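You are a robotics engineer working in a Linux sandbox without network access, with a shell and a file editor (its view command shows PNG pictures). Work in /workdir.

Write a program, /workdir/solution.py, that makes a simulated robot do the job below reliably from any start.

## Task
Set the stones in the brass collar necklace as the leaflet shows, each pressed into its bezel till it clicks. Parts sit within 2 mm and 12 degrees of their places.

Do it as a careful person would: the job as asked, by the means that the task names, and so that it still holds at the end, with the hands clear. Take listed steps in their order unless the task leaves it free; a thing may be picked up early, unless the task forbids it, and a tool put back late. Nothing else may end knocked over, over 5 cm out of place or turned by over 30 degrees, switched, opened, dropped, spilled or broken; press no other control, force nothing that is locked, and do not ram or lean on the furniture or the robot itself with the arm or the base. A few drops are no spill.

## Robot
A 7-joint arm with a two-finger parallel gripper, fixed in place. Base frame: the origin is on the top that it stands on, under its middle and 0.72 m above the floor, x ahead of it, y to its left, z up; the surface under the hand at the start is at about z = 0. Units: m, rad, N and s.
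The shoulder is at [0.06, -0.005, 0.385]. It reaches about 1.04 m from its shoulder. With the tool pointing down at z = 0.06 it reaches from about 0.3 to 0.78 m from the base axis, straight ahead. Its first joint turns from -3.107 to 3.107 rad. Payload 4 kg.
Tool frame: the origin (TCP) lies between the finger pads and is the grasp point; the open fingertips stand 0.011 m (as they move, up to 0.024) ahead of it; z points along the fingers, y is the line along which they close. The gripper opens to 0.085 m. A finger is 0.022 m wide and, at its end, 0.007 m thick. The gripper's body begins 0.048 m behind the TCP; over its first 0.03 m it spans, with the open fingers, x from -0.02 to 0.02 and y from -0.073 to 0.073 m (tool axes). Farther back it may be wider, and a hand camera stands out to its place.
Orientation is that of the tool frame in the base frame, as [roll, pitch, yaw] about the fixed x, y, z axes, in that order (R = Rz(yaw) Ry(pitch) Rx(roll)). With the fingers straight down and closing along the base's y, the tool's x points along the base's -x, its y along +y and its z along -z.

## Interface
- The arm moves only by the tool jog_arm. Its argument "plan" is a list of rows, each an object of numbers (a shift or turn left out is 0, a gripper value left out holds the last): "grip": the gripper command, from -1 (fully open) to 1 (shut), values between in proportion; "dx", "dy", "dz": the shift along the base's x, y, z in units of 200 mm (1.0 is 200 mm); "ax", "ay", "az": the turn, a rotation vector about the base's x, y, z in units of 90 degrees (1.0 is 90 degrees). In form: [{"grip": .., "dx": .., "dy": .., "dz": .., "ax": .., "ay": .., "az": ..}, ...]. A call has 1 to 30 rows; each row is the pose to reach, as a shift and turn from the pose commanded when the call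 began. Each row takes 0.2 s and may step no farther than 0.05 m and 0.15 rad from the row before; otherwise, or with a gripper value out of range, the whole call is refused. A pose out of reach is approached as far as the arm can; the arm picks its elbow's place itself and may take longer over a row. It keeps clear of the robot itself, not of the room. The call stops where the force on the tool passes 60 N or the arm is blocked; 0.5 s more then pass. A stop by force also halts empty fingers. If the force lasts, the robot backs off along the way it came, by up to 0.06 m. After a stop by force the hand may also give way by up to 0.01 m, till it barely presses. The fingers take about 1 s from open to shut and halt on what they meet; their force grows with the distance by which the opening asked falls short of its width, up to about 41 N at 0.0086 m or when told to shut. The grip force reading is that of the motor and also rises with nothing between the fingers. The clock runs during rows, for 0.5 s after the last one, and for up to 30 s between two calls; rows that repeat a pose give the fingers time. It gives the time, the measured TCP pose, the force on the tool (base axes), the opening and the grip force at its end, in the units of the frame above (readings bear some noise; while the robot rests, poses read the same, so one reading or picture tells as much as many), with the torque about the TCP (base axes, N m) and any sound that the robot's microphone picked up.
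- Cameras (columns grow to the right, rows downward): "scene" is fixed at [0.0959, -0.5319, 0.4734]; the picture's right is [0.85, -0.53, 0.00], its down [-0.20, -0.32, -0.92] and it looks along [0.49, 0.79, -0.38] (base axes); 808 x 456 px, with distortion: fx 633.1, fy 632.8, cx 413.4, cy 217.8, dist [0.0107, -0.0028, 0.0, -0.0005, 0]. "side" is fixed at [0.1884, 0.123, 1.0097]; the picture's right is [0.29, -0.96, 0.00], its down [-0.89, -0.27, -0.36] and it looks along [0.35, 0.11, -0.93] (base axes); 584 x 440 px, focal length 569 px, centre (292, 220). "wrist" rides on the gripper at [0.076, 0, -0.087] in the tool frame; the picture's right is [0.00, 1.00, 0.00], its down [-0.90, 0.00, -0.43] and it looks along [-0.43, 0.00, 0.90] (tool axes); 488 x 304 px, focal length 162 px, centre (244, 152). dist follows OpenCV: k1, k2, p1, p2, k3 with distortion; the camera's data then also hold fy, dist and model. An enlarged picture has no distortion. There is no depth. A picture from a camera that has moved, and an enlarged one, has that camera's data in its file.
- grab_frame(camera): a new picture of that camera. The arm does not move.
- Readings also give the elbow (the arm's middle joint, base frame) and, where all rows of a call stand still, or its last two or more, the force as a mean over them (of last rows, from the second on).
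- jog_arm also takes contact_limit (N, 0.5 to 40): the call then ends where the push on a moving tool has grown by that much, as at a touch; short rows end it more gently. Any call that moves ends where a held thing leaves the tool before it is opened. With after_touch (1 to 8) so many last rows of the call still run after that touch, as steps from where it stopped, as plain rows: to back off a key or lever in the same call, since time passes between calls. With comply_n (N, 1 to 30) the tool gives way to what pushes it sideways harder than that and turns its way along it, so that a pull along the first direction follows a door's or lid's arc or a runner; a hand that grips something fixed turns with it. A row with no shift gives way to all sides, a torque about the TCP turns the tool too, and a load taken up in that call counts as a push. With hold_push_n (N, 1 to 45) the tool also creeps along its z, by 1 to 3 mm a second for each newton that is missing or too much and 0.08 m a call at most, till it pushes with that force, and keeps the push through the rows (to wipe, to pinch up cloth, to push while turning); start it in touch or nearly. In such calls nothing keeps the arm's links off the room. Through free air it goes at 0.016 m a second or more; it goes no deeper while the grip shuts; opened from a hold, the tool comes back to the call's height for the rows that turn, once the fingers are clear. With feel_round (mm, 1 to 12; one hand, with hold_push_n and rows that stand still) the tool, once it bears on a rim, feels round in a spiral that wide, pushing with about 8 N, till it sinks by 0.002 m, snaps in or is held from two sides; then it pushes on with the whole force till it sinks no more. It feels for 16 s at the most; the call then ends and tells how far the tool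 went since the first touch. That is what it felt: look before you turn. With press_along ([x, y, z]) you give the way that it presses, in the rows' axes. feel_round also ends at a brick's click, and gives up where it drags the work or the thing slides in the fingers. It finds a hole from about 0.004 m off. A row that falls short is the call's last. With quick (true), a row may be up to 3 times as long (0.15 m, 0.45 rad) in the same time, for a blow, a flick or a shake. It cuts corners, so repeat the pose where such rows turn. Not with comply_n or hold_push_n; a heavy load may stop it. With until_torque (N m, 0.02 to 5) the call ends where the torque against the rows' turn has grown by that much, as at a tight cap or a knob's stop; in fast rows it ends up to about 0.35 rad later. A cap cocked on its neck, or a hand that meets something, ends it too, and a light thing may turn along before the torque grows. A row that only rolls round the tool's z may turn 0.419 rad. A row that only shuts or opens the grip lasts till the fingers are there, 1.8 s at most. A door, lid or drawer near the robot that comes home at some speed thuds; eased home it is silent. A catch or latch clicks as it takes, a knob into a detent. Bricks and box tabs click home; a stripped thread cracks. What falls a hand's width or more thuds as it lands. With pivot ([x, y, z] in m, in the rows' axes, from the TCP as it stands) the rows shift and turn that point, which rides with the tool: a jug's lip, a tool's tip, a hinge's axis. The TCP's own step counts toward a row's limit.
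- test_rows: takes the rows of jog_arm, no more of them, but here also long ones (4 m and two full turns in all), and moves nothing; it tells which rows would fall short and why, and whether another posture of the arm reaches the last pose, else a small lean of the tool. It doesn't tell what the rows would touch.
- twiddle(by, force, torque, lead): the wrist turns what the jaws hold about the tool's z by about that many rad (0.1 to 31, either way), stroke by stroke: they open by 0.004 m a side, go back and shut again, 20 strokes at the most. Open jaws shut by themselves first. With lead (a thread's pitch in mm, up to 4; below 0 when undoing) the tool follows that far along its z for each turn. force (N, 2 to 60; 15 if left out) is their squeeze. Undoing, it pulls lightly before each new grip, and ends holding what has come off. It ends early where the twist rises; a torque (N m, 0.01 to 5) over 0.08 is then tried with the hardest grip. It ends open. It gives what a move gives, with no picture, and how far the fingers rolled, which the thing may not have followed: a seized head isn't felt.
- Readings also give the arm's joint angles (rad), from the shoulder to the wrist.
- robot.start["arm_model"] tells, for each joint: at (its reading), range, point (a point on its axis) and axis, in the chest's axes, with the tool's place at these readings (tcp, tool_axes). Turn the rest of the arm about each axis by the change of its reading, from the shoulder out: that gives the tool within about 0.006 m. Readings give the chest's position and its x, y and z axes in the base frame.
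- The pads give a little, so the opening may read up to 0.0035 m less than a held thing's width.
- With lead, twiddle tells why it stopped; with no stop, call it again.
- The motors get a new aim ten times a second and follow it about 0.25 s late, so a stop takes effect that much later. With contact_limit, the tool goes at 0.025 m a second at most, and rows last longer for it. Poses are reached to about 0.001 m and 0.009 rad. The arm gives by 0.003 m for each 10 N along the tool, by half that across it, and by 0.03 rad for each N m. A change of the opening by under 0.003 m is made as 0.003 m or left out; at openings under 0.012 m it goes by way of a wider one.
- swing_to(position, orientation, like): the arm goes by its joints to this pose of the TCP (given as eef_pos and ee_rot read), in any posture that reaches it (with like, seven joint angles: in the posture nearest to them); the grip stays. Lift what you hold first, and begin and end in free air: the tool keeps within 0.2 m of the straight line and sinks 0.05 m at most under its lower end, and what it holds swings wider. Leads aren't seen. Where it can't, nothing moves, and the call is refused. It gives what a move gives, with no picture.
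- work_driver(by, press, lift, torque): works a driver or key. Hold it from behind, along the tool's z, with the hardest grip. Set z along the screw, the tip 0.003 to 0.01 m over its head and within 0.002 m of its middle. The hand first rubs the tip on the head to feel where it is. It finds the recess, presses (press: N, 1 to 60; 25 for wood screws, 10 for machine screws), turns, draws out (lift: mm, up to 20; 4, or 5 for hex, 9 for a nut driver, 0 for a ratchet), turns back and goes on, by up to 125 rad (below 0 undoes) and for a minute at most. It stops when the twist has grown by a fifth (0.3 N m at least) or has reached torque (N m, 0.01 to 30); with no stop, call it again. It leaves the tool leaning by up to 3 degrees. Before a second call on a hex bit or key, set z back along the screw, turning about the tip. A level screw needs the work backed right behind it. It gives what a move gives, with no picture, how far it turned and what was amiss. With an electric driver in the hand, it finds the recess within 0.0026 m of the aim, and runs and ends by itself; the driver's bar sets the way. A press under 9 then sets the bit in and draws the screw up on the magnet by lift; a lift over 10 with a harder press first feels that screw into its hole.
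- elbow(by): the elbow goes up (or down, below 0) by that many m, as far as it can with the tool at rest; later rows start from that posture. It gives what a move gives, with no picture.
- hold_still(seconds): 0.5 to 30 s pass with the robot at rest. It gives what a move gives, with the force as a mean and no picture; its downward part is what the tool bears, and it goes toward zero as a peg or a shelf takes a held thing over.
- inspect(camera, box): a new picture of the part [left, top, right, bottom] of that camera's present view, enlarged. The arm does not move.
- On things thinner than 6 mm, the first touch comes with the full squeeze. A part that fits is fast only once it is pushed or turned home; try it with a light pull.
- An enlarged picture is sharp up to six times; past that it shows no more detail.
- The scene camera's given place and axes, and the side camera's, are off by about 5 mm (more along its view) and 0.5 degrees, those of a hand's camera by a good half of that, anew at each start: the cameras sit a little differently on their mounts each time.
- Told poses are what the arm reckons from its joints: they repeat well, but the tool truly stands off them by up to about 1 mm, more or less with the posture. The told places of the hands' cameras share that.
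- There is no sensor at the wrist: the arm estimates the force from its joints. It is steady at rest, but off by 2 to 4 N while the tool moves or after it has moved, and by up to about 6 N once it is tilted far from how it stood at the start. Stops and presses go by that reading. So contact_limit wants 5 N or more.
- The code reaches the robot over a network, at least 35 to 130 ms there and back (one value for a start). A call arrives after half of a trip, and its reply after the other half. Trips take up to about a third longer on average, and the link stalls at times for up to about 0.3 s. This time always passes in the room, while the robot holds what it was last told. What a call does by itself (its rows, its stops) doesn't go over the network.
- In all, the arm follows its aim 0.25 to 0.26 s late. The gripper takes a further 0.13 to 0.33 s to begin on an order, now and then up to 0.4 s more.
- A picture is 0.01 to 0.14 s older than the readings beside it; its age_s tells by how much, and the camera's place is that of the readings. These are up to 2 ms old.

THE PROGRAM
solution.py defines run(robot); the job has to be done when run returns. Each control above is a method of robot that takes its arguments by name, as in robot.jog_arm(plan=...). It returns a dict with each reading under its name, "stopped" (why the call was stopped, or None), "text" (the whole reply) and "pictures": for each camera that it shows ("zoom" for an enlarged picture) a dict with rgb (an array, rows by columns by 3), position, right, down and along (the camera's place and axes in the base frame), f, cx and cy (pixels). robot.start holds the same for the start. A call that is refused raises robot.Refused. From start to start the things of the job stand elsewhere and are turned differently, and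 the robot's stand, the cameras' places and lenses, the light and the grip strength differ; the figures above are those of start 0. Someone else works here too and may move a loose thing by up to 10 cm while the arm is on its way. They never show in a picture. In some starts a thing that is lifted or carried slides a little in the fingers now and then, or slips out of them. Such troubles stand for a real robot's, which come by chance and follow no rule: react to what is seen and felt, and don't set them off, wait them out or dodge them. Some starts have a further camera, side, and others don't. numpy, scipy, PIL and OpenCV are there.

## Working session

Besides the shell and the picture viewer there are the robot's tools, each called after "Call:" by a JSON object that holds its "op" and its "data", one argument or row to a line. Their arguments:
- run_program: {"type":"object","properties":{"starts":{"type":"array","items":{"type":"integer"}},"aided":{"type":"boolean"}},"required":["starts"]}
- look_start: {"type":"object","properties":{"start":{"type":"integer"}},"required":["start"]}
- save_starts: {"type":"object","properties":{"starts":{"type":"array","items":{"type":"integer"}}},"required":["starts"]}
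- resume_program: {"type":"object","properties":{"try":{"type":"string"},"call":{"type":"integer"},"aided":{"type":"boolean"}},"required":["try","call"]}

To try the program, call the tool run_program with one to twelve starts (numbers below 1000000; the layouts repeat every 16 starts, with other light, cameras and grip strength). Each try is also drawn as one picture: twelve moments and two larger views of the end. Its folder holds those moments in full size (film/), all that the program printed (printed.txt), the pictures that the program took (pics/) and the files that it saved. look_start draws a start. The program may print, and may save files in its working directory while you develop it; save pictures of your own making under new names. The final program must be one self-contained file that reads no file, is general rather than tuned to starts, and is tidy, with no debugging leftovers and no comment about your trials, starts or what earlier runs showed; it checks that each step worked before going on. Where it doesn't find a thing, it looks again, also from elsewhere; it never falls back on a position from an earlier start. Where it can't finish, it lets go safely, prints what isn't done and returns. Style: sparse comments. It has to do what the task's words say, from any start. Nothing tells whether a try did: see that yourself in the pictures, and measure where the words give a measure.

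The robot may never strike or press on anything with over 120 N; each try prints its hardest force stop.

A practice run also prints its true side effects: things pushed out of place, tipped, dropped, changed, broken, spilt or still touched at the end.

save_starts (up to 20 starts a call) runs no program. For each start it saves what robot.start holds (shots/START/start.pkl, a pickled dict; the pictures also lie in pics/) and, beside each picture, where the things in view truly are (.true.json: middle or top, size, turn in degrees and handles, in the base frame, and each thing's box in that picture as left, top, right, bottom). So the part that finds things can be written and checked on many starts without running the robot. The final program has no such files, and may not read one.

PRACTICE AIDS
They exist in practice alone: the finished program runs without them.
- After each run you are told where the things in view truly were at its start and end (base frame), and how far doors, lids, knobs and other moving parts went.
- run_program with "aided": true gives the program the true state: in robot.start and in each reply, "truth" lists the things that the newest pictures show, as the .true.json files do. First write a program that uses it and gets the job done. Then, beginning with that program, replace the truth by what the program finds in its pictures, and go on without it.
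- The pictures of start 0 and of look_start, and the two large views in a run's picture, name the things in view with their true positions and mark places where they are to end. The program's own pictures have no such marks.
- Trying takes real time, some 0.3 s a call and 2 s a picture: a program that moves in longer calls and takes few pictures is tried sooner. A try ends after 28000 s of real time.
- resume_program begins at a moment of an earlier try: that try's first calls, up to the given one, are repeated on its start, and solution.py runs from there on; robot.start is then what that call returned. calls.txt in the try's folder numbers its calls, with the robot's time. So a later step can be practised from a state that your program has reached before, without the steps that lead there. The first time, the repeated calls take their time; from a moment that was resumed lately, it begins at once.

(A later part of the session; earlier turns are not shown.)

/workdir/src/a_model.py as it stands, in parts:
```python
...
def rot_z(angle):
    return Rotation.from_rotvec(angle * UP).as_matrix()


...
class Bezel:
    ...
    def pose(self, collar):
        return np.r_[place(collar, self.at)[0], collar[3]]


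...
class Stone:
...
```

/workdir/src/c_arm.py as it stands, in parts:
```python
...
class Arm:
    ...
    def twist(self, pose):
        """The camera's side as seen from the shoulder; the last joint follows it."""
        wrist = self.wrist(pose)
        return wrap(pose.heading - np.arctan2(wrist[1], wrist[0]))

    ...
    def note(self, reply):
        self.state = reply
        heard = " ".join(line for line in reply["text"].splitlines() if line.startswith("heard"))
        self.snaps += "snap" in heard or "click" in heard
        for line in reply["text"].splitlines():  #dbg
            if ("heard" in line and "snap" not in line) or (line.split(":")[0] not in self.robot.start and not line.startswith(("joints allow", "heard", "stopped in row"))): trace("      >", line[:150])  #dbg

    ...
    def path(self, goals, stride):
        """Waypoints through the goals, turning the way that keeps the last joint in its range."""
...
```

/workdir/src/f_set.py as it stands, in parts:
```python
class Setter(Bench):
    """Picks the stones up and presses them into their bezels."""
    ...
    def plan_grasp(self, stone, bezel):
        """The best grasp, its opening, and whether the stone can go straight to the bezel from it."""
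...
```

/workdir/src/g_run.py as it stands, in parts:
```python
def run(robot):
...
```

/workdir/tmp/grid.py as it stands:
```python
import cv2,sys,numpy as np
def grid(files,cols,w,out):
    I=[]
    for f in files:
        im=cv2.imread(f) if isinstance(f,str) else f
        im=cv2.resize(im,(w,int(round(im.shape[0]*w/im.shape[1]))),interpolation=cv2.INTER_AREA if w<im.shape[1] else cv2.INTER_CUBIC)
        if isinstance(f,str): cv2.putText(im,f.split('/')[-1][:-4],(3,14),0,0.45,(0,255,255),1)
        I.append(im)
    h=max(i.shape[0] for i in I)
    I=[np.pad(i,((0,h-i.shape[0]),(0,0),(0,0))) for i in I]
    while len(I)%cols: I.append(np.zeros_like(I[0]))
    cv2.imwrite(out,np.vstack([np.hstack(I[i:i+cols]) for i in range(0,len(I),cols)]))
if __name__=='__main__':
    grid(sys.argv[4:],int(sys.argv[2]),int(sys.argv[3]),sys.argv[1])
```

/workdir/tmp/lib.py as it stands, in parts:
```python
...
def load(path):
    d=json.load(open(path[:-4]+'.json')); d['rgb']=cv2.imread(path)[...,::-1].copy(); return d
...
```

```bash
cd /workdir; sed -i 's/not line.startswith(("joints allow", "heard", "stopped in row"))/not line.startswith(("joints allow", "heard", "stopped in row", "mean force"))/' src/c_arm.py
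cat > tmp/digest.py <<'E'
import sys,re
# print only picks that were not clean
for d in sys.argv[1:]:
    L=[l.rstrip() for l in open(d+'/log.txt') if 'mean force' not in l]
    blocks=[[]]
    for l in L:
        if ' PICK ' in l: blocks.append([])
        blocks[-1].append(l)
    print('=====',d,len(blocks)-1,'picks')
    for l in blocks[0]:
        if re.search('FAIL|NO ROUTE|>|search',l): print(l[:200])
    for b in blocks[1:]:
        clean=any('DONE' in l for l in b) and not any(re.search('FAIL|NO ROUTE|>|search|top press|not seen',l) for l in b)
        if clean: print(b[0],'ok')
        else:
            s=[l for l in b if 'search' in l]
            for l in b:
                if 'search' in l or l.startswith(('   land','   settle','  route','  collar shift')) : continue
                print(re.sub(r'\s+',' ',l)[:130] if 'PICK' in l else '    '+re.sub(r'\s+',' ',l)[:130])
            if s: print('    searches',len(s),s[0])
E
python3 tmp/digest.py runs/016_start2 runs/016_start8
```

```text
===== runs/016_start2 20 picks
60 PICK red [-66.2   4.2] attempt 0 ok
96 PICK white [-48.1 -13.9] attempt 0
     top [-199.99 17.22 3.8 ] 135.1 edges 1.0
     slant [ 0.03 0.02 -0.64] z 3.157 miss 0.045 yaw 0.0 edges 1.0 con 0.6062
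     grasp twist -76 pitch 0.15 opening 0.024 direct False
     closed 14.0 of 13.9702 foot [-5.61 -0. 26.88] F 29.6 moved [0. 0. 0.]
     put down [-0.05 0.2 -0.72] [0.6, -0.9, 2.0] stopped in row 9: the force on the tool changed by as much as was asked; the commande
117 PICK white [-48.1 -13.9] attempt 1 ok
153 PICK red [-25.3 -25.5] attempt 0 ok
191 PICK white [  0.  -29.5] attempt 0 ok
226 PICK red [ 25.3 -25.5] attempt 0
     top [199.78 17.7 3.8 ] 135.1 edges 1.0
     slant [ 0. 0.12 -0.05] z 3.7532 miss 0.118 yaw 0.0 edges 1.0 con 0.9507
     grasp twist -8 pitch 0.0 opening 0.024 direct True
     closed 14.0 of 13.9718 foot [-0. -0. 28.02] F 30.1 moved [0. 0. 0.]
     held [-0.44 -0.01 0. ] 0.0 edges 1.0
     TRAVEL FAILED stopped in row 7: the held thing left the tool; the commanded pose is now the measured one Pose(p=array([0.45, 0.17
     LOST 0.0 [ 97.72 -44.7 54. ] stopped in row 7: the held thing left the tool; the commanded pose is now the measured one
    searches 1   search red [ 0.1  -0.04]
246 PICK red [ 25.3 -25.5] attempt 1 ok
279 PICK white [ 48.1 -13.9] attempt 0
     top [-255.16 -102.6 3.8 ] 135.1 edges 1.0
     slant [-0.06 0.03 0.2 ] z 4.002 miss 0.0653 yaw 0.0 edges 1.0 con 0.6195
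     grasp twist 24 pitch 0.15 opening 0.024 direct False
     closed 14.0 of 13.9714 foot [-5.57 0. 27.17] F 30.1 moved [ 0. 0. -0.1]
     put down [-0.2 -0.4 -0.2] [-0.5, 0.1, 2.9] stopped in row 9: the force on the tool changed by as much as was asked; the commanded
300 PICK white [ 48.1 -13.9] attempt 1 ok
332 PICK red [66.2  4.2] attempt 0 ok
369 PICK teal [-65.7 -38.1] attempt 0 ok
404 PICK blue [-34.5 -53.9] attempt 0
     top [-255.06 17.31 3.8 ] 180.0 edges 1.0
     slant [ 0.06 -0.06 -0.02] z 3.7844 miss 0.0828 yaw 0.2139 edges 1.0 con 0.7991
     grasp twist 18 pitch 0.25 opening 0.026 direct False
     closed 16.0 of 16.0018 foot [-5.94 -0. 27.7 ] F 29.9 moved [0.1 0. 0.1]
     put down [ 0.28 0.57 -0.01] [0.2, -0.7, 1.7] stopped in row 9: the force on the tool changed by as much as was asked; the command
425 PICK blue [-34.5 -53.9] attempt 1 ok
463 PICK teal [ 0. -59.5] attempt 0
     top [-255.34 -42.59 3.8 ] 179.6 edges 1.0
    searches 34   search teal [-0.26 -0.04]
596 PICK teal [ 0. -59.5] attempt 1
     top [ 254.86 -102.39 3.8 ] -179.7 edges 1.0
     slant [0.12 0.11 0.58] z 4.3836 miss 0.1658 yaw -0.6875 edges 1.0 con 0.8782
     grasp twist 122 pitch 0.15 opening 0.028 direct False
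     closed 17.9 of 17.9678 foot [-5.44 0. 27.4 ] F 29.9 moved [0. 0.1 0. ]
     put down [-0.27 -0.69 -0.11] [0.1, -0.8, 1.4] stopped in row 9: the force on the tool changed by as much as was asked; the comman
    searches 34   search teal [0.   0.03]
765 PICK teal [  0.  -59.5] attempt 2 ok
800 PICK blue [ 34.5 -53.9] attempt 0
     top [199.95 -42.32 3.8 ] 179.7 edges 1.0
     slant [0.17 0.16 0.03] z 3.8259 miss 0.2385 yaw 1.0237 edges 1.0 con 0.6866
     grasp twist -62 pitch 0.0 opening 0.026 direct True
     closed 16.0 of 16.0039 foot [ 0.32 -0. 28.09] F 30.2 moved [-0.1 0. 0. ]
     held [ 0.09 -0.04 -0. ] -0.1 edges 1.0
     aim [ 0.11 0.05 -0.82] miss 0.1267 held [-0.55 -0. 0. ] -0.3 edges 1.0
     press 30.8 [-1.0, -0.9, 7.2] 10
     press 30.7 [-2.2, -1.6, 11.3] 10
     press 30.6 [-3.4, -2.3, 15.3] 10
     press 29.3 [-4.2, -2.2, 17.3] 11
     DONE
    searches 34   search teal [ 0.06 -0.04]
980 PICK orange [-35. -88.] attempt 0 ok
1019 PICK green [  0.  -92.2] attempt 0 ok
1051 PICK orange [ 35. -88.] attempt 0 ok
===== runs/016_start8 17 picks
59 PICK red [-66.2   4.2] attempt 0 ok
101 PICK white [-48.1 -13.9] attempt 0 ok
136 PICK red [-25.3 -25.5] attempt 0 ok
170 PICK white [  0.  -29.5] attempt 0 ok
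209 PICK red [ 25.3 -25.5] attempt 0 ok
242 PICK white [ 48.1 -13.9] attempt 0 ok
275 PICK red [66.2 4.2] attempt 0
     top [ 199.7 -102.62 3.8 ] 89.9 edges 1.0
    searches 34   search red [ 0.2 -0.1]
425 PICK teal [-65.7 -38.1] attempt 0 ok
461 PICK blue [-34.5 -53.9] attempt 0 ok
496 PICK teal [  0.  -59.5] attempt 0 ok
532 PICK blue [ 34.5 -53.9] attempt 0
     top [199.89 -42.77 3.8 ] 89.2 edges 1.0
     slant [-0.01 0.06 0.63] z 4.4328 miss 0.0574 yaw 1.0695 edges 1.0 con 0.5311
     grasp twist 139 pitch 0.25 opening 0.026 direct False
     closed 16.0 of 16.006 foot [-6.37 0. 27.36] F 40.7 moved [ 0. 0. -0.1]
     put down [-0.24 -1.16 0.11] [-0.5, -0.1, 2.3] stopped in row 9: the force on the tool changed by as much as was asked; the comman
552 PICK blue [ 34.5 -53.9] attempt 1 ok
585 PICK teal [ 65.7 -38.1] attempt 0
     top [ 255.13 -102.96 3.8 ] -179.7 edges 1.0
    searches 34   search teal [ 0.25 -0.1 ]
727 PICK orange [-35. -88.] attempt 0
     top [ 144.84 -102.72 3.8 ] -0.3 edges 1.0
    searches 34   search orange [ 0.14 -0.1 ]
872 PICK orange [-35. -88.] attempt 1
     top [254.65 -43.02 3.8 ] 0.5 edges 1.0
     slant [-0. -0.19 0.38] z 4.1842 miss 0.1919 yaw -0.4584 edges 1.0 con 0.7978
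     grasp twist -26 pitch -0.4 opening 0.028 direct False
     closed 18.1 of 17.9687 foot [ 9.97 -0. 26.53] F 41.2 moved [0. 0. 0.]
     put down [ 1.59 -0.21 -0.21] [1.3, -0.8, 1.9] stopped in row 9: the force on the tool changed by as much as was asked; the comman
    searches 34   search orange [0.   0.04]
1054 PICK orange [-35. -88.] attempt 2
     top [ 0.28 36.56 0. ] -1.1 edges 1.0
     slant [ 0. -0.11 -0.58] z -0.5767 miss 0.1119 yaw 0.3973 edges 1.0 con 0.879
     grasp twist -61 pitch 0.0 opening 0.028 direct True
     closed 18.1 of 17.9705 foot [ 0.37 0. 27.99] F 40.5 moved [0. 0.1 0.1]
     held [-0.42 -0.39 -0. ] 5.9 edges 0.9821
     aim [ 0.01 -0.21 -0.58] miss 0.2096 held [0.92 0.39 0. ] -5.7 edges 0.875
     press 30.3 [-0.1, -0.3, 7.5] 10
     press 30.3 [-0.6, -1.5, 12.0] 10
     press 30.2 [-0.8, -2.8, 16.5] 10
     press 30.2 [-1.2, -4.2, 20.9] 10
     press 30.1 [-1.1, -5.4, 25.3] 10
     press 30.0 [-1.6, -6.6, 29.7] 10
     top press from [ 0.35 -0.2 0.9 ]
     press 37.9 [-0.3, 0.1, 5.6] 10
     press 37.7 [-0.5, -1.0, 10.1] 10
     press 37.6 [-0.8, -2.1, 14.5] 10
     press 37.3 [-1.0, -3.0, 19.1] 10
     press 36.5 [-0.2, -3.5, 21.6] 11
     DONE
1104 PICK green [ 0. -92.2] attempt 0
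     top [-145.35 -42.14 3.8 ] 0.3 edges 1.0
     slant [-0. -0.44 0.41] z 4.2084 miss 0.4454 yaw -0.0611 edges 1.0 con 0.85
     grasp twist -75 pitch 0.0 opening 0.028 direct True
     closed 18.1 of 17.9687 foot [-0.3 0. 28.3] F 40.7 moved [0. 0. 0.]
     held [-0.3 0.47 -0. ] -5.6 edges 0.9107
     aim [ 0.03 0.02 -0.67] miss 0.0432 held [ 0.23 -0.06 0. ] -0.5 edges 0.9821
     press 31.1 [-1.9, -1.5, 9.2] 11
     press 31.0 [-2.1, -2.5, 14.0] 11
     press 29.7 [-2.0, -2.9, 15.7] 12
     DONE
    searches 34   search orange [ 0.03 -0.09]
```

```bash
cd /workdir; python3 tmp/digest.py runs/016_start{1,3,5,6} | grep -v " ok$" | grep -vE "^ +(top \[|slant|closed|press )" | cut -c1-150; grep -A14 "246 PICK" runs/016_start2/log.txt | grep -v "mean force"
```

```text
===== runs/016_start1 19 picks
60 PICK red [-66.2 4.2] attempt 0
     gone from the top view
    searches 1   search red [-0.14 -0.1 ]
293 PICK red [66.2 4.2] attempt 0
     grasp twist 122 pitch 0.15 opening 0.024 direct False
     put down [ 0.09 -0.08 -0.22] [-1.2, -1.8, 0.8] stopped in row 9: the force on the tool changed by as much as was asked; the comma
518 PICK teal [ 65.7 -38.1] attempt 0
     grasp twist -32 pitch -0.25 opening 0.028 direct False
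     put down [-0.37 -0.37 -0.16] [-2.1, -4.1, 0.0] stopped in row 9: the force on the tool changed by as much as was asked; the comma
648 PICK orange [ 35. -88.] attempt 0
     grasp twist -29 pitch -0.15 opening 0.028 direct False
     put down [0.56 0.47 0.33] [-3.1, -0.9, -0.4] stopped in row 9: the force on the tool changed by as much as was asked; the command
===== runs/016_start3 18 picks
287 PICK red [66.2 4.2] attempt 0
    searches 34   search red [ 0.2 -0.1]
577 PICK blue [ 34.5 -53.9] attempt 0
     grasp twist 140 pitch 0.25 opening 0.026 direct False
     put down [-0.51 -0.5 0.15] [0.0, -0.2, 1.1] stopped in row 9: the force on the tool changed by as much as was asked; the commande
636 PICK teal [ 65.7 -38.1] attempt 0
     grasp twist -24 pitch -0.7 opening 0.028 direct False
     put down [-0.17 -0.15 0.66] [-0.3, -1.3, 3.2] stopped in row 9: the force on the tool changed by as much as was asked; the comman
669 PICK teal [ 65.7 -38.1] attempt 1
     grasp twist 121 pitch 0.0 opening 0.028 direct True
     held [ 0.2 -0.16 -0. ] 0.0 edges 0.9107
     aim [-0.05 0.04 -1.17] miss 0.0749 held [0.08 0.09 0. ] -0.6 edges 0.9821
     DONE
    searches 3   search orange [-0.04 -0.09]
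709 PICK orange [-35. -88.] attempt 0
    searches 34   search orange [ 0.14 -0.1 ]
855 PICK orange [-35. -88.] attempt 1
     grasp twist -26 pitch -0.4 opening 0.028 direct False
     put down [ 0.13 0.14 -0.58] [1.3, 0.1, 2.0] stopped in row 9: the force on the tool changed by as much as was asked; the commande
    searches 34   search orange [0.   0.04]
1077 PICK green [ 0. -92.2] attempt 0
     grasp twist -75 pitch 0.0 opening 0.028 direct True
     held [ 0.56 -0.16 -0. ] 0.0 edges 0.9643
     aim [ 0.01 -0.31 -0.39] miss 0.3149 held [-0.54 0.3 -0. ] -4.6 edges 0.9286
     DONE
    searches 34   search orange [ 0.03 -0.09]
===== runs/016_start5 24 picks
199 PICK red [ 25.3 -25.5] attempt 0
     grasp twist -117 pitch 0.15 opening 0.024 direct False
     put down [-0.27 0.07 0.16] [0.3, -0.5, 2.2] stopped in row 9: the force on the tool changed by as much as was asked; the commande
287 PICK red [66.2 4.2] attempt 0
     grasp twist -22 pitch -0.25 opening 0.024 direct False
     put down [ 0.06 -0.13 -0.36] [1.6, 0.4, 1.5] stopped in row 9: the force on the tool changed by as much as was asked; the command
446 PICK blue [ 34.5 -53.9] attempt 0
     grasp twist 134 pitch 0.25 opening 0.026 direct False
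     put down [-0. 0.06 0.16] [0.0, 0.4, 2.3] stopped in row 9: the force on the tool changed by as much as was asked; the commanded p
497 PICK teal [ 65.7 -38.1] attempt 0
     grasp twist -28 pitch -0.7 opening 0.028 direct False
     TRAVEL FAILED stopped in row 7: the held thing left the tool; the commanded pose is now the measured one Pose(p=array([0.25, 0.07
     LOST 0.0 [204.17 -67.54 53.8 ] stopped in row 7: the held thing left the tool; the commanded pose is now the measured one
    searches 1   search teal [ 0.2  -0.07]
523 PICK teal [ 65.7 -38.1] attempt 1
     grasp twist 25 pitch -0.4 opening 0.028 direct False
     put down [-0.11 0.4 2.02] [1.3, -1.0, 1.6] stopped in row 8: the force on the tool changed by as much as was asked; the commanded
550 PICK teal [ 65.7 -38.1] attempt 2
     grasp twist 115 pitch 0.0 opening 0.028 direct True
     held [-0. -0.36 0. ] -0.9 edges 0.9464
     aim [-0.26 -0.27 0.01] miss 0.3756 held [-0.06 0.05 0. ] 0.1 edges 0.9821
     aim [-0.09 -0.08 -0.1 ] miss 0.1217 held [-0.02 0.06 0. ] -0.1 edges 0.9643
     aim [-0.17 -0.09 -0.78] miss 0.1918 held [-0.03 0.06 0. ] 0.5 edges 1.0
     aim [ 0. 0.01 -0.03] miss 0.0066 held [-0.03 0.09 0. ] 0.6 edges 0.9643
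     aim [-0.03 0.05 -0.82] miss 0.0467 held [-0.03 0.09 0. ] 0.6 edges 0.9643
     put down [0.53 0.36 3.1 ] [0.4, 0.5, 1.4] stopped in row 7: the force on the tool changed by as much as was asked; the commanded 
627 PICK teal [ 65.7 -38.1] attempt 3
     grasp twist 117 pitch 0.0 opening 0.028 direct True
     held [-0.2 -0.14 -0. ] 0.1 edges 0.9464
     aim [ 0.15 0.19 -0.42] miss 0.24 held [-0. -0.05 -0. ] -0.3 edges 1.0
     aim [-0.36 -0.26 -0.88] miss 0.4518 held [ 0.07 -0.02 -0. ] -0.7 edges 0.9643
     aim [-0.02 0.03 -0.53] miss 0.0295 held [-0.03 -0.03 0. ] -0.6 edges 0.9821
     aim [-0.11 -0.03 -0.8 ] miss 0.1138 held [ 0.06 -0.07 -0. ] 0.1 edges 1.0
     aim [-0.03 0.03 -0.69] miss 0.0377 held [ 0.07 -0.07 0. ] -5.0 edges 1.0
     put down [ 0.09 -0.08 3.1 ] [0.8, 0.2, 1.5] stopped in row 9: the force on the tool changed by as much as was asked; the commande
711 PICK orange [-35. -88.] attempt 0
     grasp twist 116 pitch 0.25 opening 0.028 direct False
     put down [-0.09 -0.04 0.37] [0.7, 1.0, 2.0] stopped in row 9: the force on the tool changed by as much as was asked; the commande
763 PICK green [ 0. -92.2] attempt 0
     gone from the top view
800 PICK orange [ 35. -88.] attempt 0
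     grasp twist -31 pitch -0.4 opening 0.028 direct False
     put down [ 0.22 -0.77 -0.08] [1.5, 1.2, 0.9] stopped in row 9: the force on the tool changed by as much as was asked; the command
===== runs/016_start6 20 picks
60 PICK red [-66.2 4.2] attempt 0
     grasp twist -103 pitch 0.0 opening 0.024 direct True
     held [-0.46 -0.02 0. ] 0.0 edges 0.9643
     aim [-0.52 0.08 -0.83] miss 0.5151 held [ 0.17 -0.01 -0. ] 0.0 edges 0.9464
     top press from [0.41 0.25 0.2 ]
     DONE
299 PICK red [66.2 4.2] attempt 0
     grasp twist 34 pitch -0.25 opening 0.024 direct False
     put down [-0.43 -0.57 0.07] [-1.8, -2.2, 2.6] stopped in row 9: the force on the tool changed by as much as was asked; the comman
461 PICK blue [ 34.5 -53.9] attempt 0
     grasp twist 48 pitch -0.15 opening 0.026 direct False
     put down [ 0.08 0.26 -0.09] [-2.9, -0.1, 2.3] stopped in row 9: the force on the tool changed by as much as was asked; the comman
515 PICK teal [ 65.7 -38.1] attempt 0
     grasp twist -18 pitch -0.4 opening 0.028 direct False
     put down [ 0.13 -0.31 0.29] [-3.5, 1.4, 2.6] stopped in row 9: the force on the tool changed by as much as was asked; the command
579 PICK orange [-35. -88.] attempt 0
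     grasp twist -46 pitch -0.15 opening 0.028 direct False
     put down [ 0.37 -0.12 0.46] [-0.9, -0.1, 1.3] stopped in row 9: the force on the tool changed by as much as was asked; the comman
663 PICK orange [ 35. -88.] attempt 0
     grasp twist -19 pitch -0.15 opening 0.028 direct False
     put down [ 0.51 0.2 -0.08] [-3.2, -0.2, 1.8] stopped in row 9: the force on the tool changed by as much as was asked; the command
246 PICK red [ 25.3 -25.5] attempt 1
  top [116.61 -32.47   0.  ] 135.1 edges 1.0
  slant [-0.    0.01 -0.41] z -0.413 miss 0.0084 yaw 0.0 edges 1.0 con 0.8933
  grasp twist 24 pitch 0.0 opening 0.024 direct True
  closed 13.7 of 13.9715 foot [ 0.02 -0.   28.51] F 29.3 moved [ 0.   0.  -0.1]
  held [ 0.32 -0.03  0.  ] 0.0 edges 0.9821
  collar shift [-0.14  0.08  0.  ]
```

```bash
cd /workdir; grep -v "mean force" runs/016_start5/log.txt | awk '/497 PICK/,/711 PICK/' | cut -c1-170 | head -75; ls runs/016_start5 runs/016_start5/pics | head -20; ls runs/016_start5/pics | wc -l
```

```text
497 PICK teal [ 65.7 -38.1] attempt 0
  top [ 255.36 -101.54    3.8 ] 178.1 edges 1.0
  slant [ 0.22 -0.2   0.58] z 4.3814 miss 0.0799 yaw 1.2987 edges 1.0 con 0.7308
  grasp twist -28 pitch -0.7 opening 0.028 direct False
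  closed 17.2 of 17.9638 foot [ 9.17 -0.   28.41] F 42.8 moved [0.  0.  0.1]
  TRAVEL FAILED stopped in row 7: the held thing left the tool; the commanded pose is now the measured one Pose(p=array([0.25, 0.07, 0.08]), heading=np.float64(-0.1827394
  LOST 0.0 [204.17 -67.54  53.8 ] stopped in row 7: the held thing left the tool; the commanded pose is now the measured one
  search teal [ 0.2  -0.07]
  route 4 0.0785
523 PICK teal [ 65.7 -38.1] attempt 1
  top [ 223.32 -111.47    0.  ] -60.3 edges 1.0
  route 4 0.0787
  slant [-0.1   0.04  2.02] z 2.0223 miss 0.0802 yaw 2.9412 edges 0.9464 con 0.781
  grasp twist 25 pitch -0.4 opening 0.028 direct False
  closed 18.0 of 17.9647 foot [ 7.3  -0.   28.05] F 42.7 moved [ 0.   0.  -0.1]
  put down [-0.11  0.4   2.02] [1.3, -1.0, 1.6] stopped in row 8: the force on the tool changed by as much as was asked; the commanded pose now lies on the row's line, as
550 PICK teal [ 65.7 -38.1] attempt 2
  top [-0.19 35.14  0.  ] 179.9 edges 1.0
  slant [ 0.02 -0.04  2.79] z 2.7929 miss 0.0129 yaw -0.3667 edges 1.0 con 0.908
  grasp twist 115 pitch 0.0 opening 0.028 direct True
  closed 18.0 of 17.9664 foot [ 0.93  0.   27.9 ] F 42.9 moved [0.1 0.  0. ]
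  held [-0.   -0.36  0.  ] -0.9 edges 0.9464
  collar shift [ 0.13  0.09 -0.  ]
  aim [-0.26 -0.27  0.01] miss 0.3756 held [-0.06  0.05  0.  ] 0.1 edges 0.9821
   settle 0 [-0.38  0.04  0.3 ] [0. 0. 0.]
   land [ 0.47 -0.15  4.59] F [0.7 0.1 2.8]
   land [ 0.47 -0.15  4.59] F [-0.1 -0.3  7.9]
  collar shift [-0.02  0.01 -0.  ]
  aim [-0.09 -0.08 -0.1 ] miss 0.1217 held [-0.02  0.06  0.  ] -0.1 edges 0.9643
   settle 0 [-0.13  0.34  0.2 ] [0. 0. 0.]
   land [-0.18 -0.65  4.59] F [ 1.  -0.2  2.9]
   land [-0.18 -0.65  4.59] F [ 0.1 -0.6  8.2]
  collar shift [ 0.04 -0.03 -0.  ]
  aim [-0.17 -0.09 -0.78] miss 0.1918 held [-0.03  0.06  0.  ] 0.5 edges 1.0
   settle 1 [ 0.33 -0.11  0.1 ] [-0.35 -0.    0.  ]
   land [-0.28 -0.06  4.49] F [ 1.  -0.1  2.9]
   land [-0.24 -0.1   4.49] F [ 0.2 -0.5  8. ]
  collar shift [-0.11 -0.1  -0.  ]
  aim [ 0.    0.01 -0.03] miss 0.0066 held [-0.03  0.09  0.  ] 0.6 edges 0.9643
   settle 0 [-0.31  0.19  0.1 ] [0. 0. 0.]
   land [ 0.5  -0.2   4.29] F [ 0.6 -0.5  5.1]
   land [ 0.5  -0.2   4.29] F [ 0.2 -0.6  7.7]
  collar shift [ 0.01 -0.01 -0.  ]
  aim [-0.03  0.05 -0.82] miss 0.0467 held [-0.03  0.09  0.  ] 0.6 edges 0.9643
   settle 1 [-0.24  0.22 -0.3 ] [-0.21  0.09  0.12]
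   land [ 0.23 -0.33  4.49] F [ 1.  -0.1  3.3]
   land [ 0.33 -0.33  4.49] F [ 0.  -0.6  8.5]
  put down [0.53 0.36 3.1 ] [0.4, 0.5, 1.4] stopped in row 7: the force on the tool changed by as much as was asked; the commanded pose now lies on the row's line, as far
627 PICK teal [ 65.7 -38.1] attempt 3
  top [-0.28 35.53  0.  ] -178.8 edges 1.0
  slant [-0.09 -0.17  2.89] z 2.8946 miss 0.1668 yaw -0.3973 edges 1.0 con 0.9157
  grasp twist 117 pitch 0.0 opening 0.028 direct True
  closed 18.0 of 17.9625 foot [-0.16  0.   27.4 ] F 43.2 moved [ 0.   0.  -0.1]
  held [-0.2  -0.14 -0.  ] 0.1 edges 0.9464
  collar shift [-0.03 -0.05 -0.  ]
  aim [ 0.15  0.19 -0.42] miss 0.24 held [-0.   -0.05 -0.  ] -0.3 edges 1.0
   settle 1 [-0.14  0.26 -0.1 ] [0.14 0.3  0.2 ]
   land [-0.02 -0.4   4.4 ] F [ 1.  -0.7  3.1]
   land [-0.02 -0.4   4.4 ] F [ 0.  -1.   8.2]
  collar shift [ 0.19  0.16 -0.  ]
  aim [-0.36 -0.26 -0.88] miss 0.4518 held [ 0.07 -0.02 -0.  ] -0.7 edges 0.9643
   settle 1 [-0.26  0.26  0.2 ] [0.06 0.27 0.04]
   land [-0.01 -0.13  4.4 ] F [0.4 0.9 3. ]
   land [ 0.01 -0.2   4.4 ] F [-0.2 -0.1  8.1]
  collar shift [-0.17 -0.1  -0.  ]
  aim [-0.02  0.03 -0.53] miss 0.0295 held [-0.03 -0.03  0.  ] -0.6 edges 0.9821
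   settle 2 [ 0.21 -0.34 -0.2 ] [0.09 0.53 0.08]
   land [-0.28  0.29  4.4 ] F [0.6 0.4 2.7]
   land [-0.28  0.29  4.4 ] F [-0.2  0.1  7.9]
  collar shift [ 0.22 -0.12 -0.  ]
  aim [-0.11 -0.03 -0.8 ] miss 0.1138 held [ 0.06 -0.07 -0.  ] 0.1 edges 1.0
   settle 0 [ 0.04 -0.22 -0.4 ] [0. 0. 0.]
   land [0.11 0.1  4.4 ] F [1.7 0.2 2.6]
   land [0.11 0.1  4.4 ] F [ 1.  -0.2  8.2]
  collar shift [-0.2   0.17 -0.  ]
runs/016_start5:
calls.txt
film
film.png
log.txt
pics
printed.txt
solution.py

runs/016_start5/pics:
000_scene.json
000_scene.png
000_side.json
000_side.png
000_wrist.json
000_wrist.png
002_scene.json
002_scene.png
003_wrist.json
003_wrist.png
264
```

```bash
cd /workdir; grep -nE "inspect|grab" runs/016_start5/calls.txt | awk -F'[ :]+' '{print}' | awk '{ if ($0 ~ /./) print }' | grep -E " (49[0-9]|5[0-6][0-9])\.[0-9]" | cut -c1-110 | head -30; head -3 runs/016_start5/calls.txt | cut -c1-200
```

```text
448:448 504.9 s inspect
451:451 507.9 s inspect
461:461 522.8 s inspect
464:464 526.0 s inspect
468:468 536.5 s inspect
480:480 552.5 s inspect
483:483 555.6 s inspect
490:490 562.1 s inspect
493:493 564.7 s inspect
496:496 567.0 s inspect
1 1.2 s jog_arm
2 1.2 s grab_frame
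3 1.3 s grab_frame
```

```bash
cd /workdir; P=runs/016_start5/pics; python3 tmp/grid.py tmp/g.png 3 520 $P/448_zoom.png $P/451_zoom.png $P/461_zoom.png $P/464_zoom.png $P/468_zoom.png $P/480_zoom.png $P/483_zoom.png $P/490_zoom.png $P/496_zoom.png
```

```text
[ WARN:0@0.016] global loadsave.cpp:275 findDecoder imread_('runs/016_start5/pics/448_zoom.png'): can't open/read file: check file path/integrity
Traceback (most recent call last):
  File "/workdir/tmp/grid.py", line 14, in <module>
    grid(sys.argv[4:],int(sys.argv[2]),int(sys.argv[3]),sys.argv[1])
    ~~~~^^^^^^^^^^^^^^^^^^^^^^^^^^^^^^^^^^^^^^^^^^^^^^^^^^^^^^^^^^^^
  File "/workdir/tmp/grid.py", line 6, in grid
    im=cv2.resize(im,(w,int(round(im.shape[0]*w/im.shape[1]))),interpolation=cv2.INTER_AREA if w<im.shape[1] else cv2.INTER_CUBIC)
                                  ^^^^^^^^
AttributeError: 'NoneType' object has no attribute 'shape'
```

View /workdir/tmp/g.png

```text
The path /workdir/tmp/g.png does not exist. Please provide a valid path.
```

```bash
cd /workdir; P=runs/016_start5/pics; ls $P/*.png | sort -V | xargs -n1 basename | tr '\n' ' ' | cut -c1-3000; grep -cE "inspect|grab" runs/016_start5/calls.txt
```

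```text
000_scene.png 000_side.png 000_wrist.png 002_scene.png 003_wrist.png 004_side.png 007_wrist.png 010_zoom.png 021_zoom.png 024_zoom.png 028_zoom.png 031_zoom.png 035_zoom.png 038_zoom.png 042_zoom.png 046_zoom.png 050_zoom.png 054_zoom.png 058_zoom.png 061_zoom.png 070_zoom.png 073_zoom.png 077_zoom.png 097_zoom.png 101_zoom.png 109_zoom.png 112_zoom.png 116_zoom.png 135_zoom.png 139_zoom.png 147_zoom.png 150_zoom.png 153_zoom.png 174_zoom.png 177_zoom.png 185_zoom.png 188_zoom.png 191_zoom.png 207_zoom.png 210_zoom.png 213_zoom.png 227_zoom.png 230_zoom.png 237_zoom.png 241_zoom.png 244_zoom.png 259_zoom.png 262_zoom.png 270_zoom.png 273_zoom.png 276_zoom.png 291_zoom.png 296_zoom.png 309_zoom.png 312_zoom.png 319_zoom.png 323_zoom.png 326_zoom.png 341_zoom.png 344_zoom.png 351_zoom.png 354_zoom.png 357_zoom.png 377_zoom.png 381_zoom.png 388_zoom.png 391_zoom.png 394_zoom.png 410_zoom.png 413_zoom.png 420_zoom.png 424_zoom.png 427_zoom.png 442_zoom.png 445_zoom.png 449_zoom.png 461_zoom.png 464_zoom.png 472_zoom.png 475_zoom.png 478_zoom.png 494_zoom.png 497_zoom.png 507_zoom.png 510_zoom.png 515_zoom.png 527_zoom.png 530_zoom.png 538_zoom.png 541_zoom.png 544_zoom.png 553_zoom.png 556_zoom.png 565_zoom.png 568_zoom.png 580_zoom.png 583_zoom.png 592_zoom.png 595_zoom.png 611_zoom.png 614_zoom.png 621_zoom.png 624_zoom.png 627_zoom.png 639_zoom.png 642_zoom.png 653_zoom.png 656_zoom.png 669_zoom.png 672_zoom.png 682_zoom.png 685_zoom.png 700_zoom.png 703_zoom.png 716_zoom.png 719_zoom.png 726_zoom.png 729_zoom.png 732_zoom.png 749_zoom.png 753_zoom.png 756_zoom.png 763_zoom.png 766_zoom.png 769_zoom.png 788_zoom.png 792_zoom.png 804_zoom.png 807_zoom.png 814_zoom.png 817_zoom.png 820_zoom.png 
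129
```

```bash
cd /workdir; cat > tmp/pics.py <<'E'
# pics.py run t0 t1 [cols width]: grid of the pictures taken between two clock times
import sys,glob,re,os,subprocess
d,t0,t1=sys.argv[1],float(sys.argv[2]),float(sys.argv[3])
calls=[l.split() for l in open(d+'/calls.txt') if re.search('inspect|grab',l)]
fs=sorted([f for f in glob.glob(d+'/pics/*.png') if not os.path.basename(f).startswith('000')],key=lambda f:int(os.path.basename(f).split('_')[0]))
sel=[(c,f) for c,f in zip(calls,fs) if t0<=float(c[1])<=t1]
print(len(calls),len(fs),[(c[0],c[1],os.path.basename(f)) for c,f in sel])
subprocess.run(['python3','/workdir/tmp/grid.py','/workdir/tmp/g.png',*(sys.argv[4:6] or ['3','520'])]+[f for c,f in sel])
E
python3 tmp/pics.py runs/016_start5 500 568
```

```text
129 129 [('448', '504.9', '494_zoom.png'), ('451', '507.9', '497_zoom.png'), ('461', '522.8', '507_zoom.png'), ('464', '526.0', '510_zoom.png'), ('468', '536.5', '515_zoom.png'), ('480', '552.5', '527_zoom.png'), ('483', '555.6', '530_zoom.png'), ('490', '562.1', '538_zoom.png'), ('493', '564.7', '541_zoom.png'), ('496', '567.0', '544_zoom.png')]
```

View /workdir/tmp/g.png

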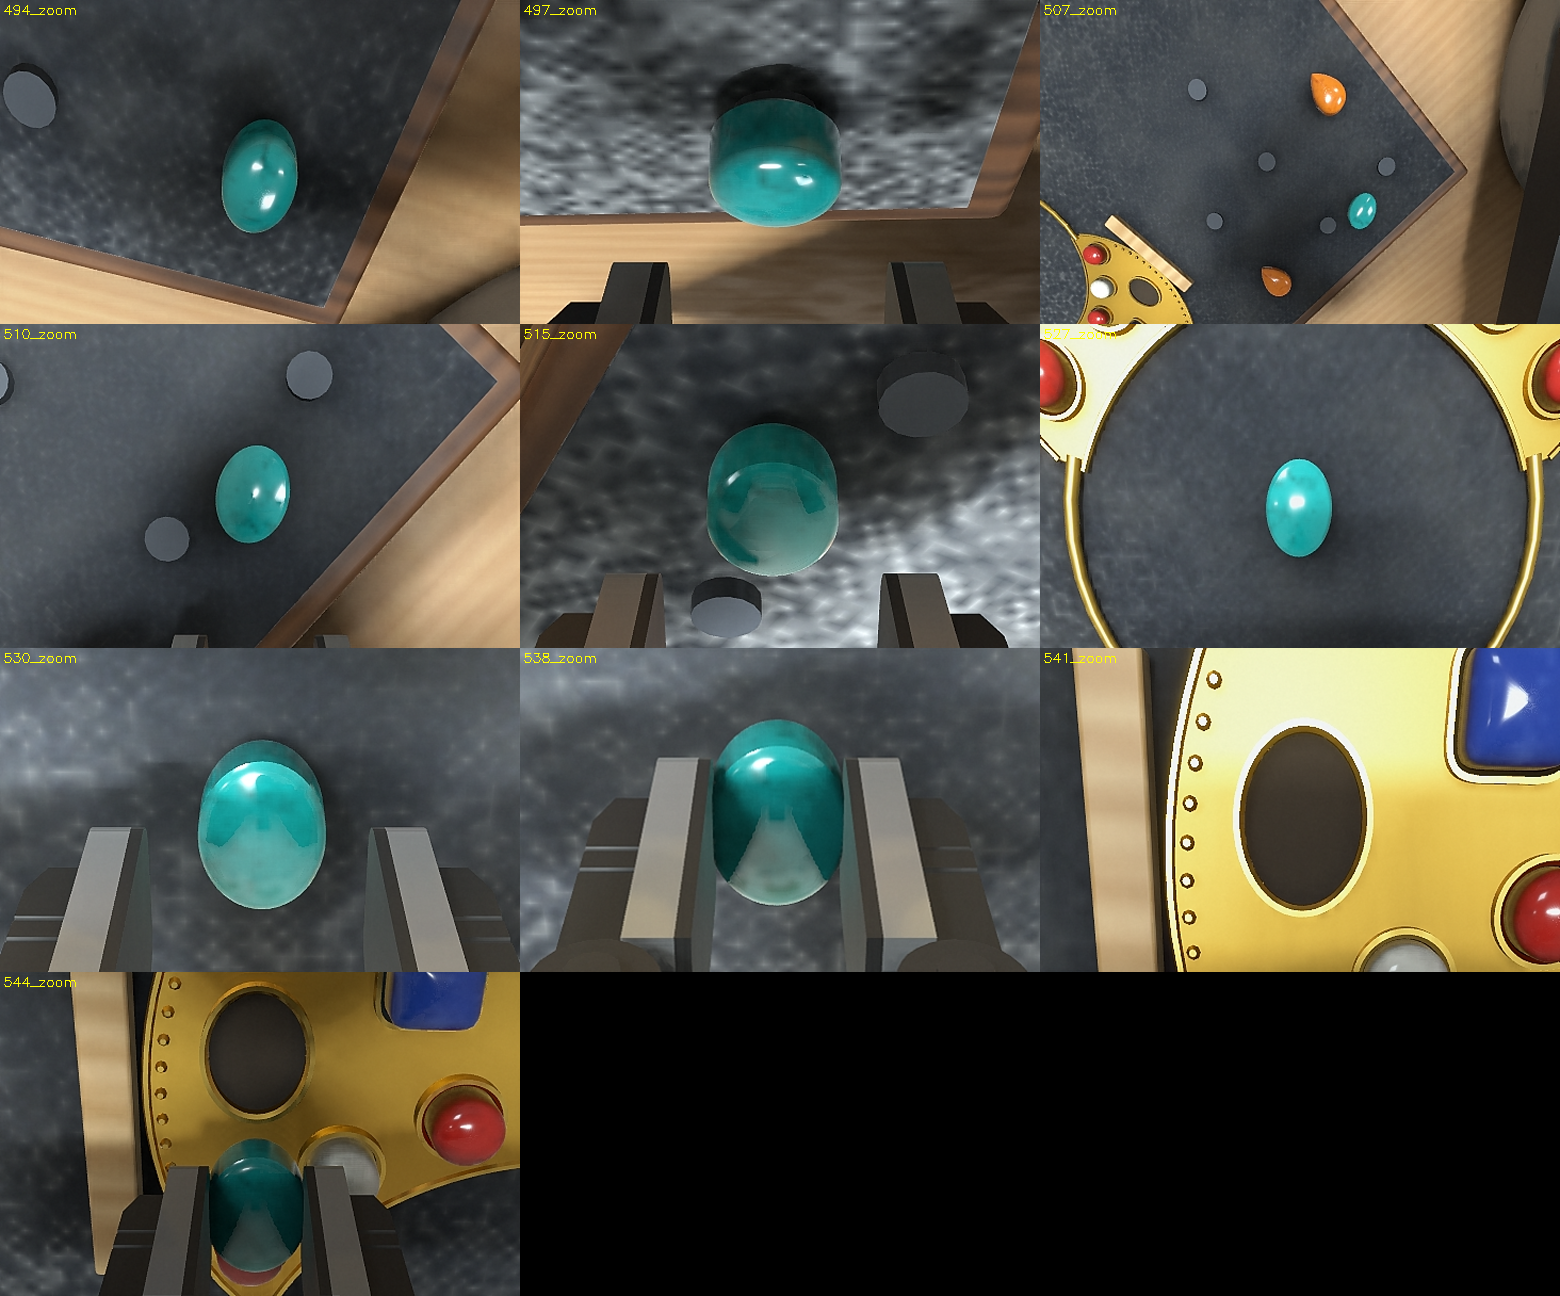

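```bash
cd /workdir; grep -E "PICK teal" runs/016_start5/log.txt; python3 tmp/pics.py runs/016_start5 412 432 3 520; cp tmp/g.png tmp/g1.png; P=runs/016_start5/pics; python3 tmp/grid.py tmp/g.png 3 620 $P/413_zoom.png $P/420_zoom.png $P/427_zoom.png $P/530_zoom.png $P/538_zoom.png $P/544_zoom.png; cat runs/016_start5/printed.txt | head; ls runs/016_start5/film
```

```text
344 PICK teal [-65.7 -38.1] attempt 0
414 PICK teal [  0.  -59.5] attempt 0
497 PICK teal [ 65.7 -38.1] attempt 0
523 PICK teal [ 65.7 -38.1] attempt 1
550 PICK teal [ 65.7 -38.1] attempt 2
627 PICK teal [ 65.7 -38.1] attempt 3
129 129 [('368', '417.3', '410_zoom.png'), ('371', '420.2', '413_zoom.png'), ('378', '426.9', '420_zoom.png'), ('381', '430.6', '424_zoom.png')]
done 14
00_0s.png
01_33s.png
02_68s.png
03_102s.png
04_144s.png
05_203s.png
06_312s.png
07_431s.png
08_560s.png
09_655s.png
10_768s.png
11_857s.png
```

View /workdir/tmp/g.png

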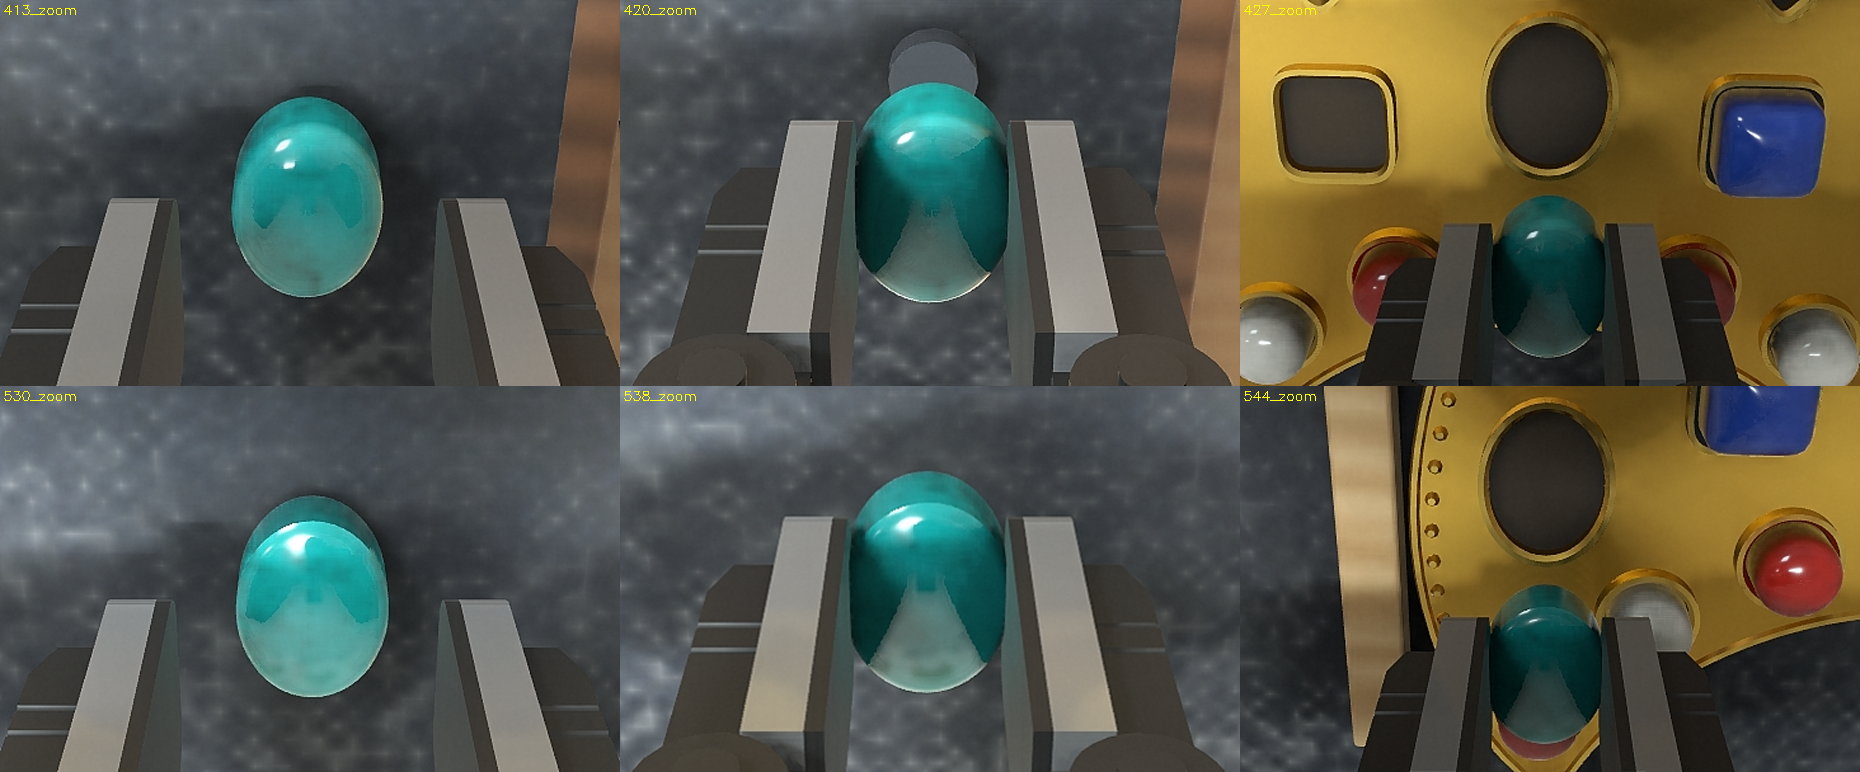

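```bash
cd /workdir; cat tmp/lib.py; ls shots shots/3 shots/3/pics; python3 - <<'E'
import json,glob,pickle
f=glob.glob('shots/3/pics/*scene*.true.json') or glob.glob('shots/3/*.true.json')
d=json.load(open(f[0])); print(json.dumps(d)[:1500])
s=pickle.load(open('shots/3/start.pkl','rb')); print(s['arm_model'])
E
```

```text
import sys, json, glob, pickle, os
sys.path.insert(0,'/workdir/tmp')
import re
src=''.join(open(f).read() for f in sorted(glob.glob('/workdir/src/[a-f]_*.py')))
exec(src)
np.set_printoptions(precision=2, suppress=True, linewidth=200)
def trace(*a): print(*a)
from grid import grid
def load(path):
    d=json.load(open(path[:-4]+'.json')); d['rgb']=cv2.imread(path)[...,::-1].copy(); return d
def canvas(view,k=2):
    return cv2.resize(np.ascontiguousarray(view.rgb[...,::-1].astype(np.uint8)),None,fx=k,fy=k,interpolation=cv2.INTER_CUBIC)
def dots(im,uv,k=2,col=(0,255,0),r=1):
    for u in np.atleast_2d(uv): cv2.circle(im,tuple(int(round(x*k*16-8)) for x in u),int(r*16),col,-1,cv2.LINE_AA,4)
shots:
0
1
10
11
12
13
14
15
2
3
4
5
6
7
8
9

shots/3:
pics
start.pkl

shots/3/pics:
000_scene.json
000_scene.png
000_scene.true.json
000_side.json
000_side.png
000_side.true.json
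000_wrist.json
000_wrist.png
000_wrist.true.json
{"time_s": 0.0, "things": [{"name": "red round stone", "centre": [0.142, 0.529, 0.034], "size": [0.014, 0.014, 0.012], "yaw": -90.0, "tilt": 0, "foot_top_z": [0.028, 0.04], "box": [382, 235, 391, 243]}, {"name": "white round stone", "centre": [0.202, 0.239, 0.034], "size": [0.014, 0.014, 0.012], "yaw": -90.0, "tilt": 0, "foot_top_z": [0.028, 0.04], "box": [394, 334, 406, 347]}, {"name": "red round stone", "centre": [0.142, 0.184, 0.034], "size": [0.014, 0.014, 0.012], "yaw": -90.0, "tilt": 0, "foot_top_z": [0.028, 0.04], "box": [335, 358, 348, 371]}, {"name": "white round stone", "centre": [0.262, 0.584, 0.034], "size": [0.014, 0.014, 0.012], "yaw": -90.0, "tilt": 0, "foot_top_z": [0.028, 0.04], "box": [456, 225, 464, 232]}, {"name": "red round stone", "centre": [0.202, 0.584, 0.034], "size": [0.014, 0.014, 0.012], "yaw": -90.0, "tilt": 0, "foot_top_z": [0.028, 0.04], "box": [422, 223, 429, 231]}, {"name": "white round stone", "centre": [0.142, 0.639, 0.034], "size": [0.014, 0.014, 0.012], "yaw": -90.0, "tilt": 0, "foot_top_z": [0.028, 0.04], "box": [392, 210, 400, 218]}, {"name": "red round stone", "centre": [0.262, 0.184, 0.034], "size": [0.014, 0.014, 0.012], "yaw": -90.0, "tilt": 0, "foot_top_z": [0.028, 0.04], "box": [440, 365, 453, 379]}, {"name": "teal oval stone", "centre": [0.142, 0.129, 0.034], "size": [0.018, 0.024, 0.012], "yaw": -90.0, "tilt": 0, "foot_top_z": [0.028, 0.04], "box": [318, 388, 341, 405]}, {"name": "blue square stone", "centre": [0.202, 0.184, 0.03
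{'at': [0.68766, 0.52639, -0.18762, 1.42227, 0.10385, 1.20166, 2.25514], 'range': [[-3.05433, 3.05433], [-2.19911, 2.19911], [-3.05433, 3.05433], [0.03491, 2.53073], [-3.05433, 3.05433], [-2.04204, 2.04204], [-3.05433, 3.05433]], 'point': [[0.06, 0.0, -0.1283], [0.0634, -0.0042, 0.0], [0.1491, 0.058, 0.1819], [0.226, 0.1293, 0.3644], [0.3442, 0.2841, 0.29], [0.4065, 0.3608, 0.2518], [0.4068, 0.3607, 0.0844]], 'axis': [[0.0, 0.0, 1.0], [-0.6347, 0.7728, 0.0], [-0.3882, -0.3188, -0.8647], [-0.7481, 0.6569, 0.0937], [-0.5897, -0.7229, 0.3602], [-0.7756, 0.6312, -0.003], [-0.0028, 0.0014, 1.0]], 'slides': [False, False, False, False, False, False, False], 'tcp': [0.4072, 0.3605, -0.0577], 'tool_axes': [[-1.0, -0.0012, -0.0028], [-0.0012, 1.0, -0.0014], [0.0028, -0.0014, -1.0]]}
```

```bash
cd /workdir; cat > tmp/feas.py <<'E'
exec(open('/workdir/tmp/lib.py').read())
class Fake:
    def __init__(s,start): s.start=start
def things(k):
    out={}
    for f in glob.glob(f'/workdir/shots/{k}/pics/*.true.json'):
        for t in json.load(open(f))['things']: out[(t['name'],tuple(t.get('centre',t.get('top',[0]))))]=t
    return list(out.values())
def world(k):
    job=Setter(Fake(pickle.load(open(f'/workdir/shots/{k}/start.pkl','rb'))))
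    T=things(k); S=[t for t in T if t['name'].endswith('stone')]
    yaw=np.radians(np.median([t['yaw'] for t in S if 'round' in t['name']]))
    g=[t for t in S if 'green' in t['name']][0]
    org=np.array(g['centre'])-rot_z(yaw)@[-0.145,-0.043,0]
    job.tray=job.collar=np.r_[org[:2],0.0242,yaw]
    job.stones=[Stone(t['name'].split()[0],np.r_[t['centre'][:2],0.028,np.radians(t['yaw'])]) for t in S]
    job.posts=[s.pose[:3] for s in job.stones]
    return job
if __name__=='__main__':
  for k in range(16):
    job=world(k)
    print(k,job.tray[:2],round(np.degrees(job.tray[3])),len(job.stones),job.arm.shoulder,np.array(job.arm.span))
    for s in job.stones:
        b=[b for b in job.bezels if b.colour==s.colour][0]
        g,o,d=job.plan_grasp(s,b)
        if g is None or abs(g.pitch)>0.3: print('    ',s.colour,np.round(s.pose[:2]*1e3),'r',round(np.linalg.norm(s.pose[:2]-job.arm.shoulder[:2]),3),None if g is None else (round(np.degrees(job.arm.twist(g))),g.pitch))
E
python3 tmp/feas.py
```

```text
0 [0.55 0.13] -135 15 [0.06 0.   0.38] [0.26 0.72]
1 [0.52 0.1 ] -135 15 [ 0.06 -0.    0.38] [0.26 0.72]
2 [0.55 0.2 ] -135 15 [0.06 0.   0.38] [0.26 0.72]
     teal [701. 415.] r 0.764 None
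3 [0.25 0.38] -90 15 [ 0.06 -0.    0.38] [0.26 0.72]
     red [142. 184.] r 0.202 None
     teal [142. 129.] r 0.153 None
     orange [142. 239.] r 0.253 None
     orange [202. 129.] r 0.192 (-26, -0.4)
4 [0.55 0.13] -135 15 [0.06 0.   0.39] [0.26 0.72]
5 [0.44 0.17] -135 15 [0.06 0.   0.38] [0.26 0.72]
     teal [192.  61.] r 0.146 (-28, -0.7)
     orange [234.  19.] r 0.175 (149, 0.4)
6 [0.48 0.06] -135 15 [ 0.06 -0.    0.38] [0.26 0.72]
     teal [227. -45.] r 0.173 (-17, -0.4)
7 [0.52 0.17] -135 15 [0.06 0.   0.38] [0.26 0.72]
     teal [262.  62.] r 0.211 (140, 0.4)
8 [0.25 0.38] -90 15 [ 0.06 -0.    0.38] [0.26 0.72]
     red [142. 184.] r 0.201 None
     teal [142. 129.] r 0.153 None
     orange [142. 239.] r 0.253 None
     orange [202. 129.] r 0.192 (-26, -0.4)
9 [0.52 0.17] -135 15 [ 0.06 -0.    0.38] [0.26 0.72]
     teal [262.  61.] r 0.211 (-40, -0.4)
10 [0.55 0.13] -135 15 [ 0.06 -0.    0.38] [0.26 0.72]
11 [0.55 0.13] -135 15 [0.06 0.   0.38] [0.26 0.72]
12 [0.48 0.13] -135 15 [ 0.06 -0.    0.38] [0.26 0.72]
     teal [227.  26.] r 0.169 (-31, -0.4)
13 [0.55 0.13] -135 15 [0.06 0.   0.38] [0.26 0.72]
14 [0.52 0.17] -135 15 [0.06 0.   0.38] [0.26 0.72]
     teal [262.  62.] r 0.211 (-40, -0.4)
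15 [0.52 0.17] -135 15 [ 0.06 -0.    0.38] [0.26 0.72]
     teal [262.  61.] r 0.211 (140, 0.4)
```

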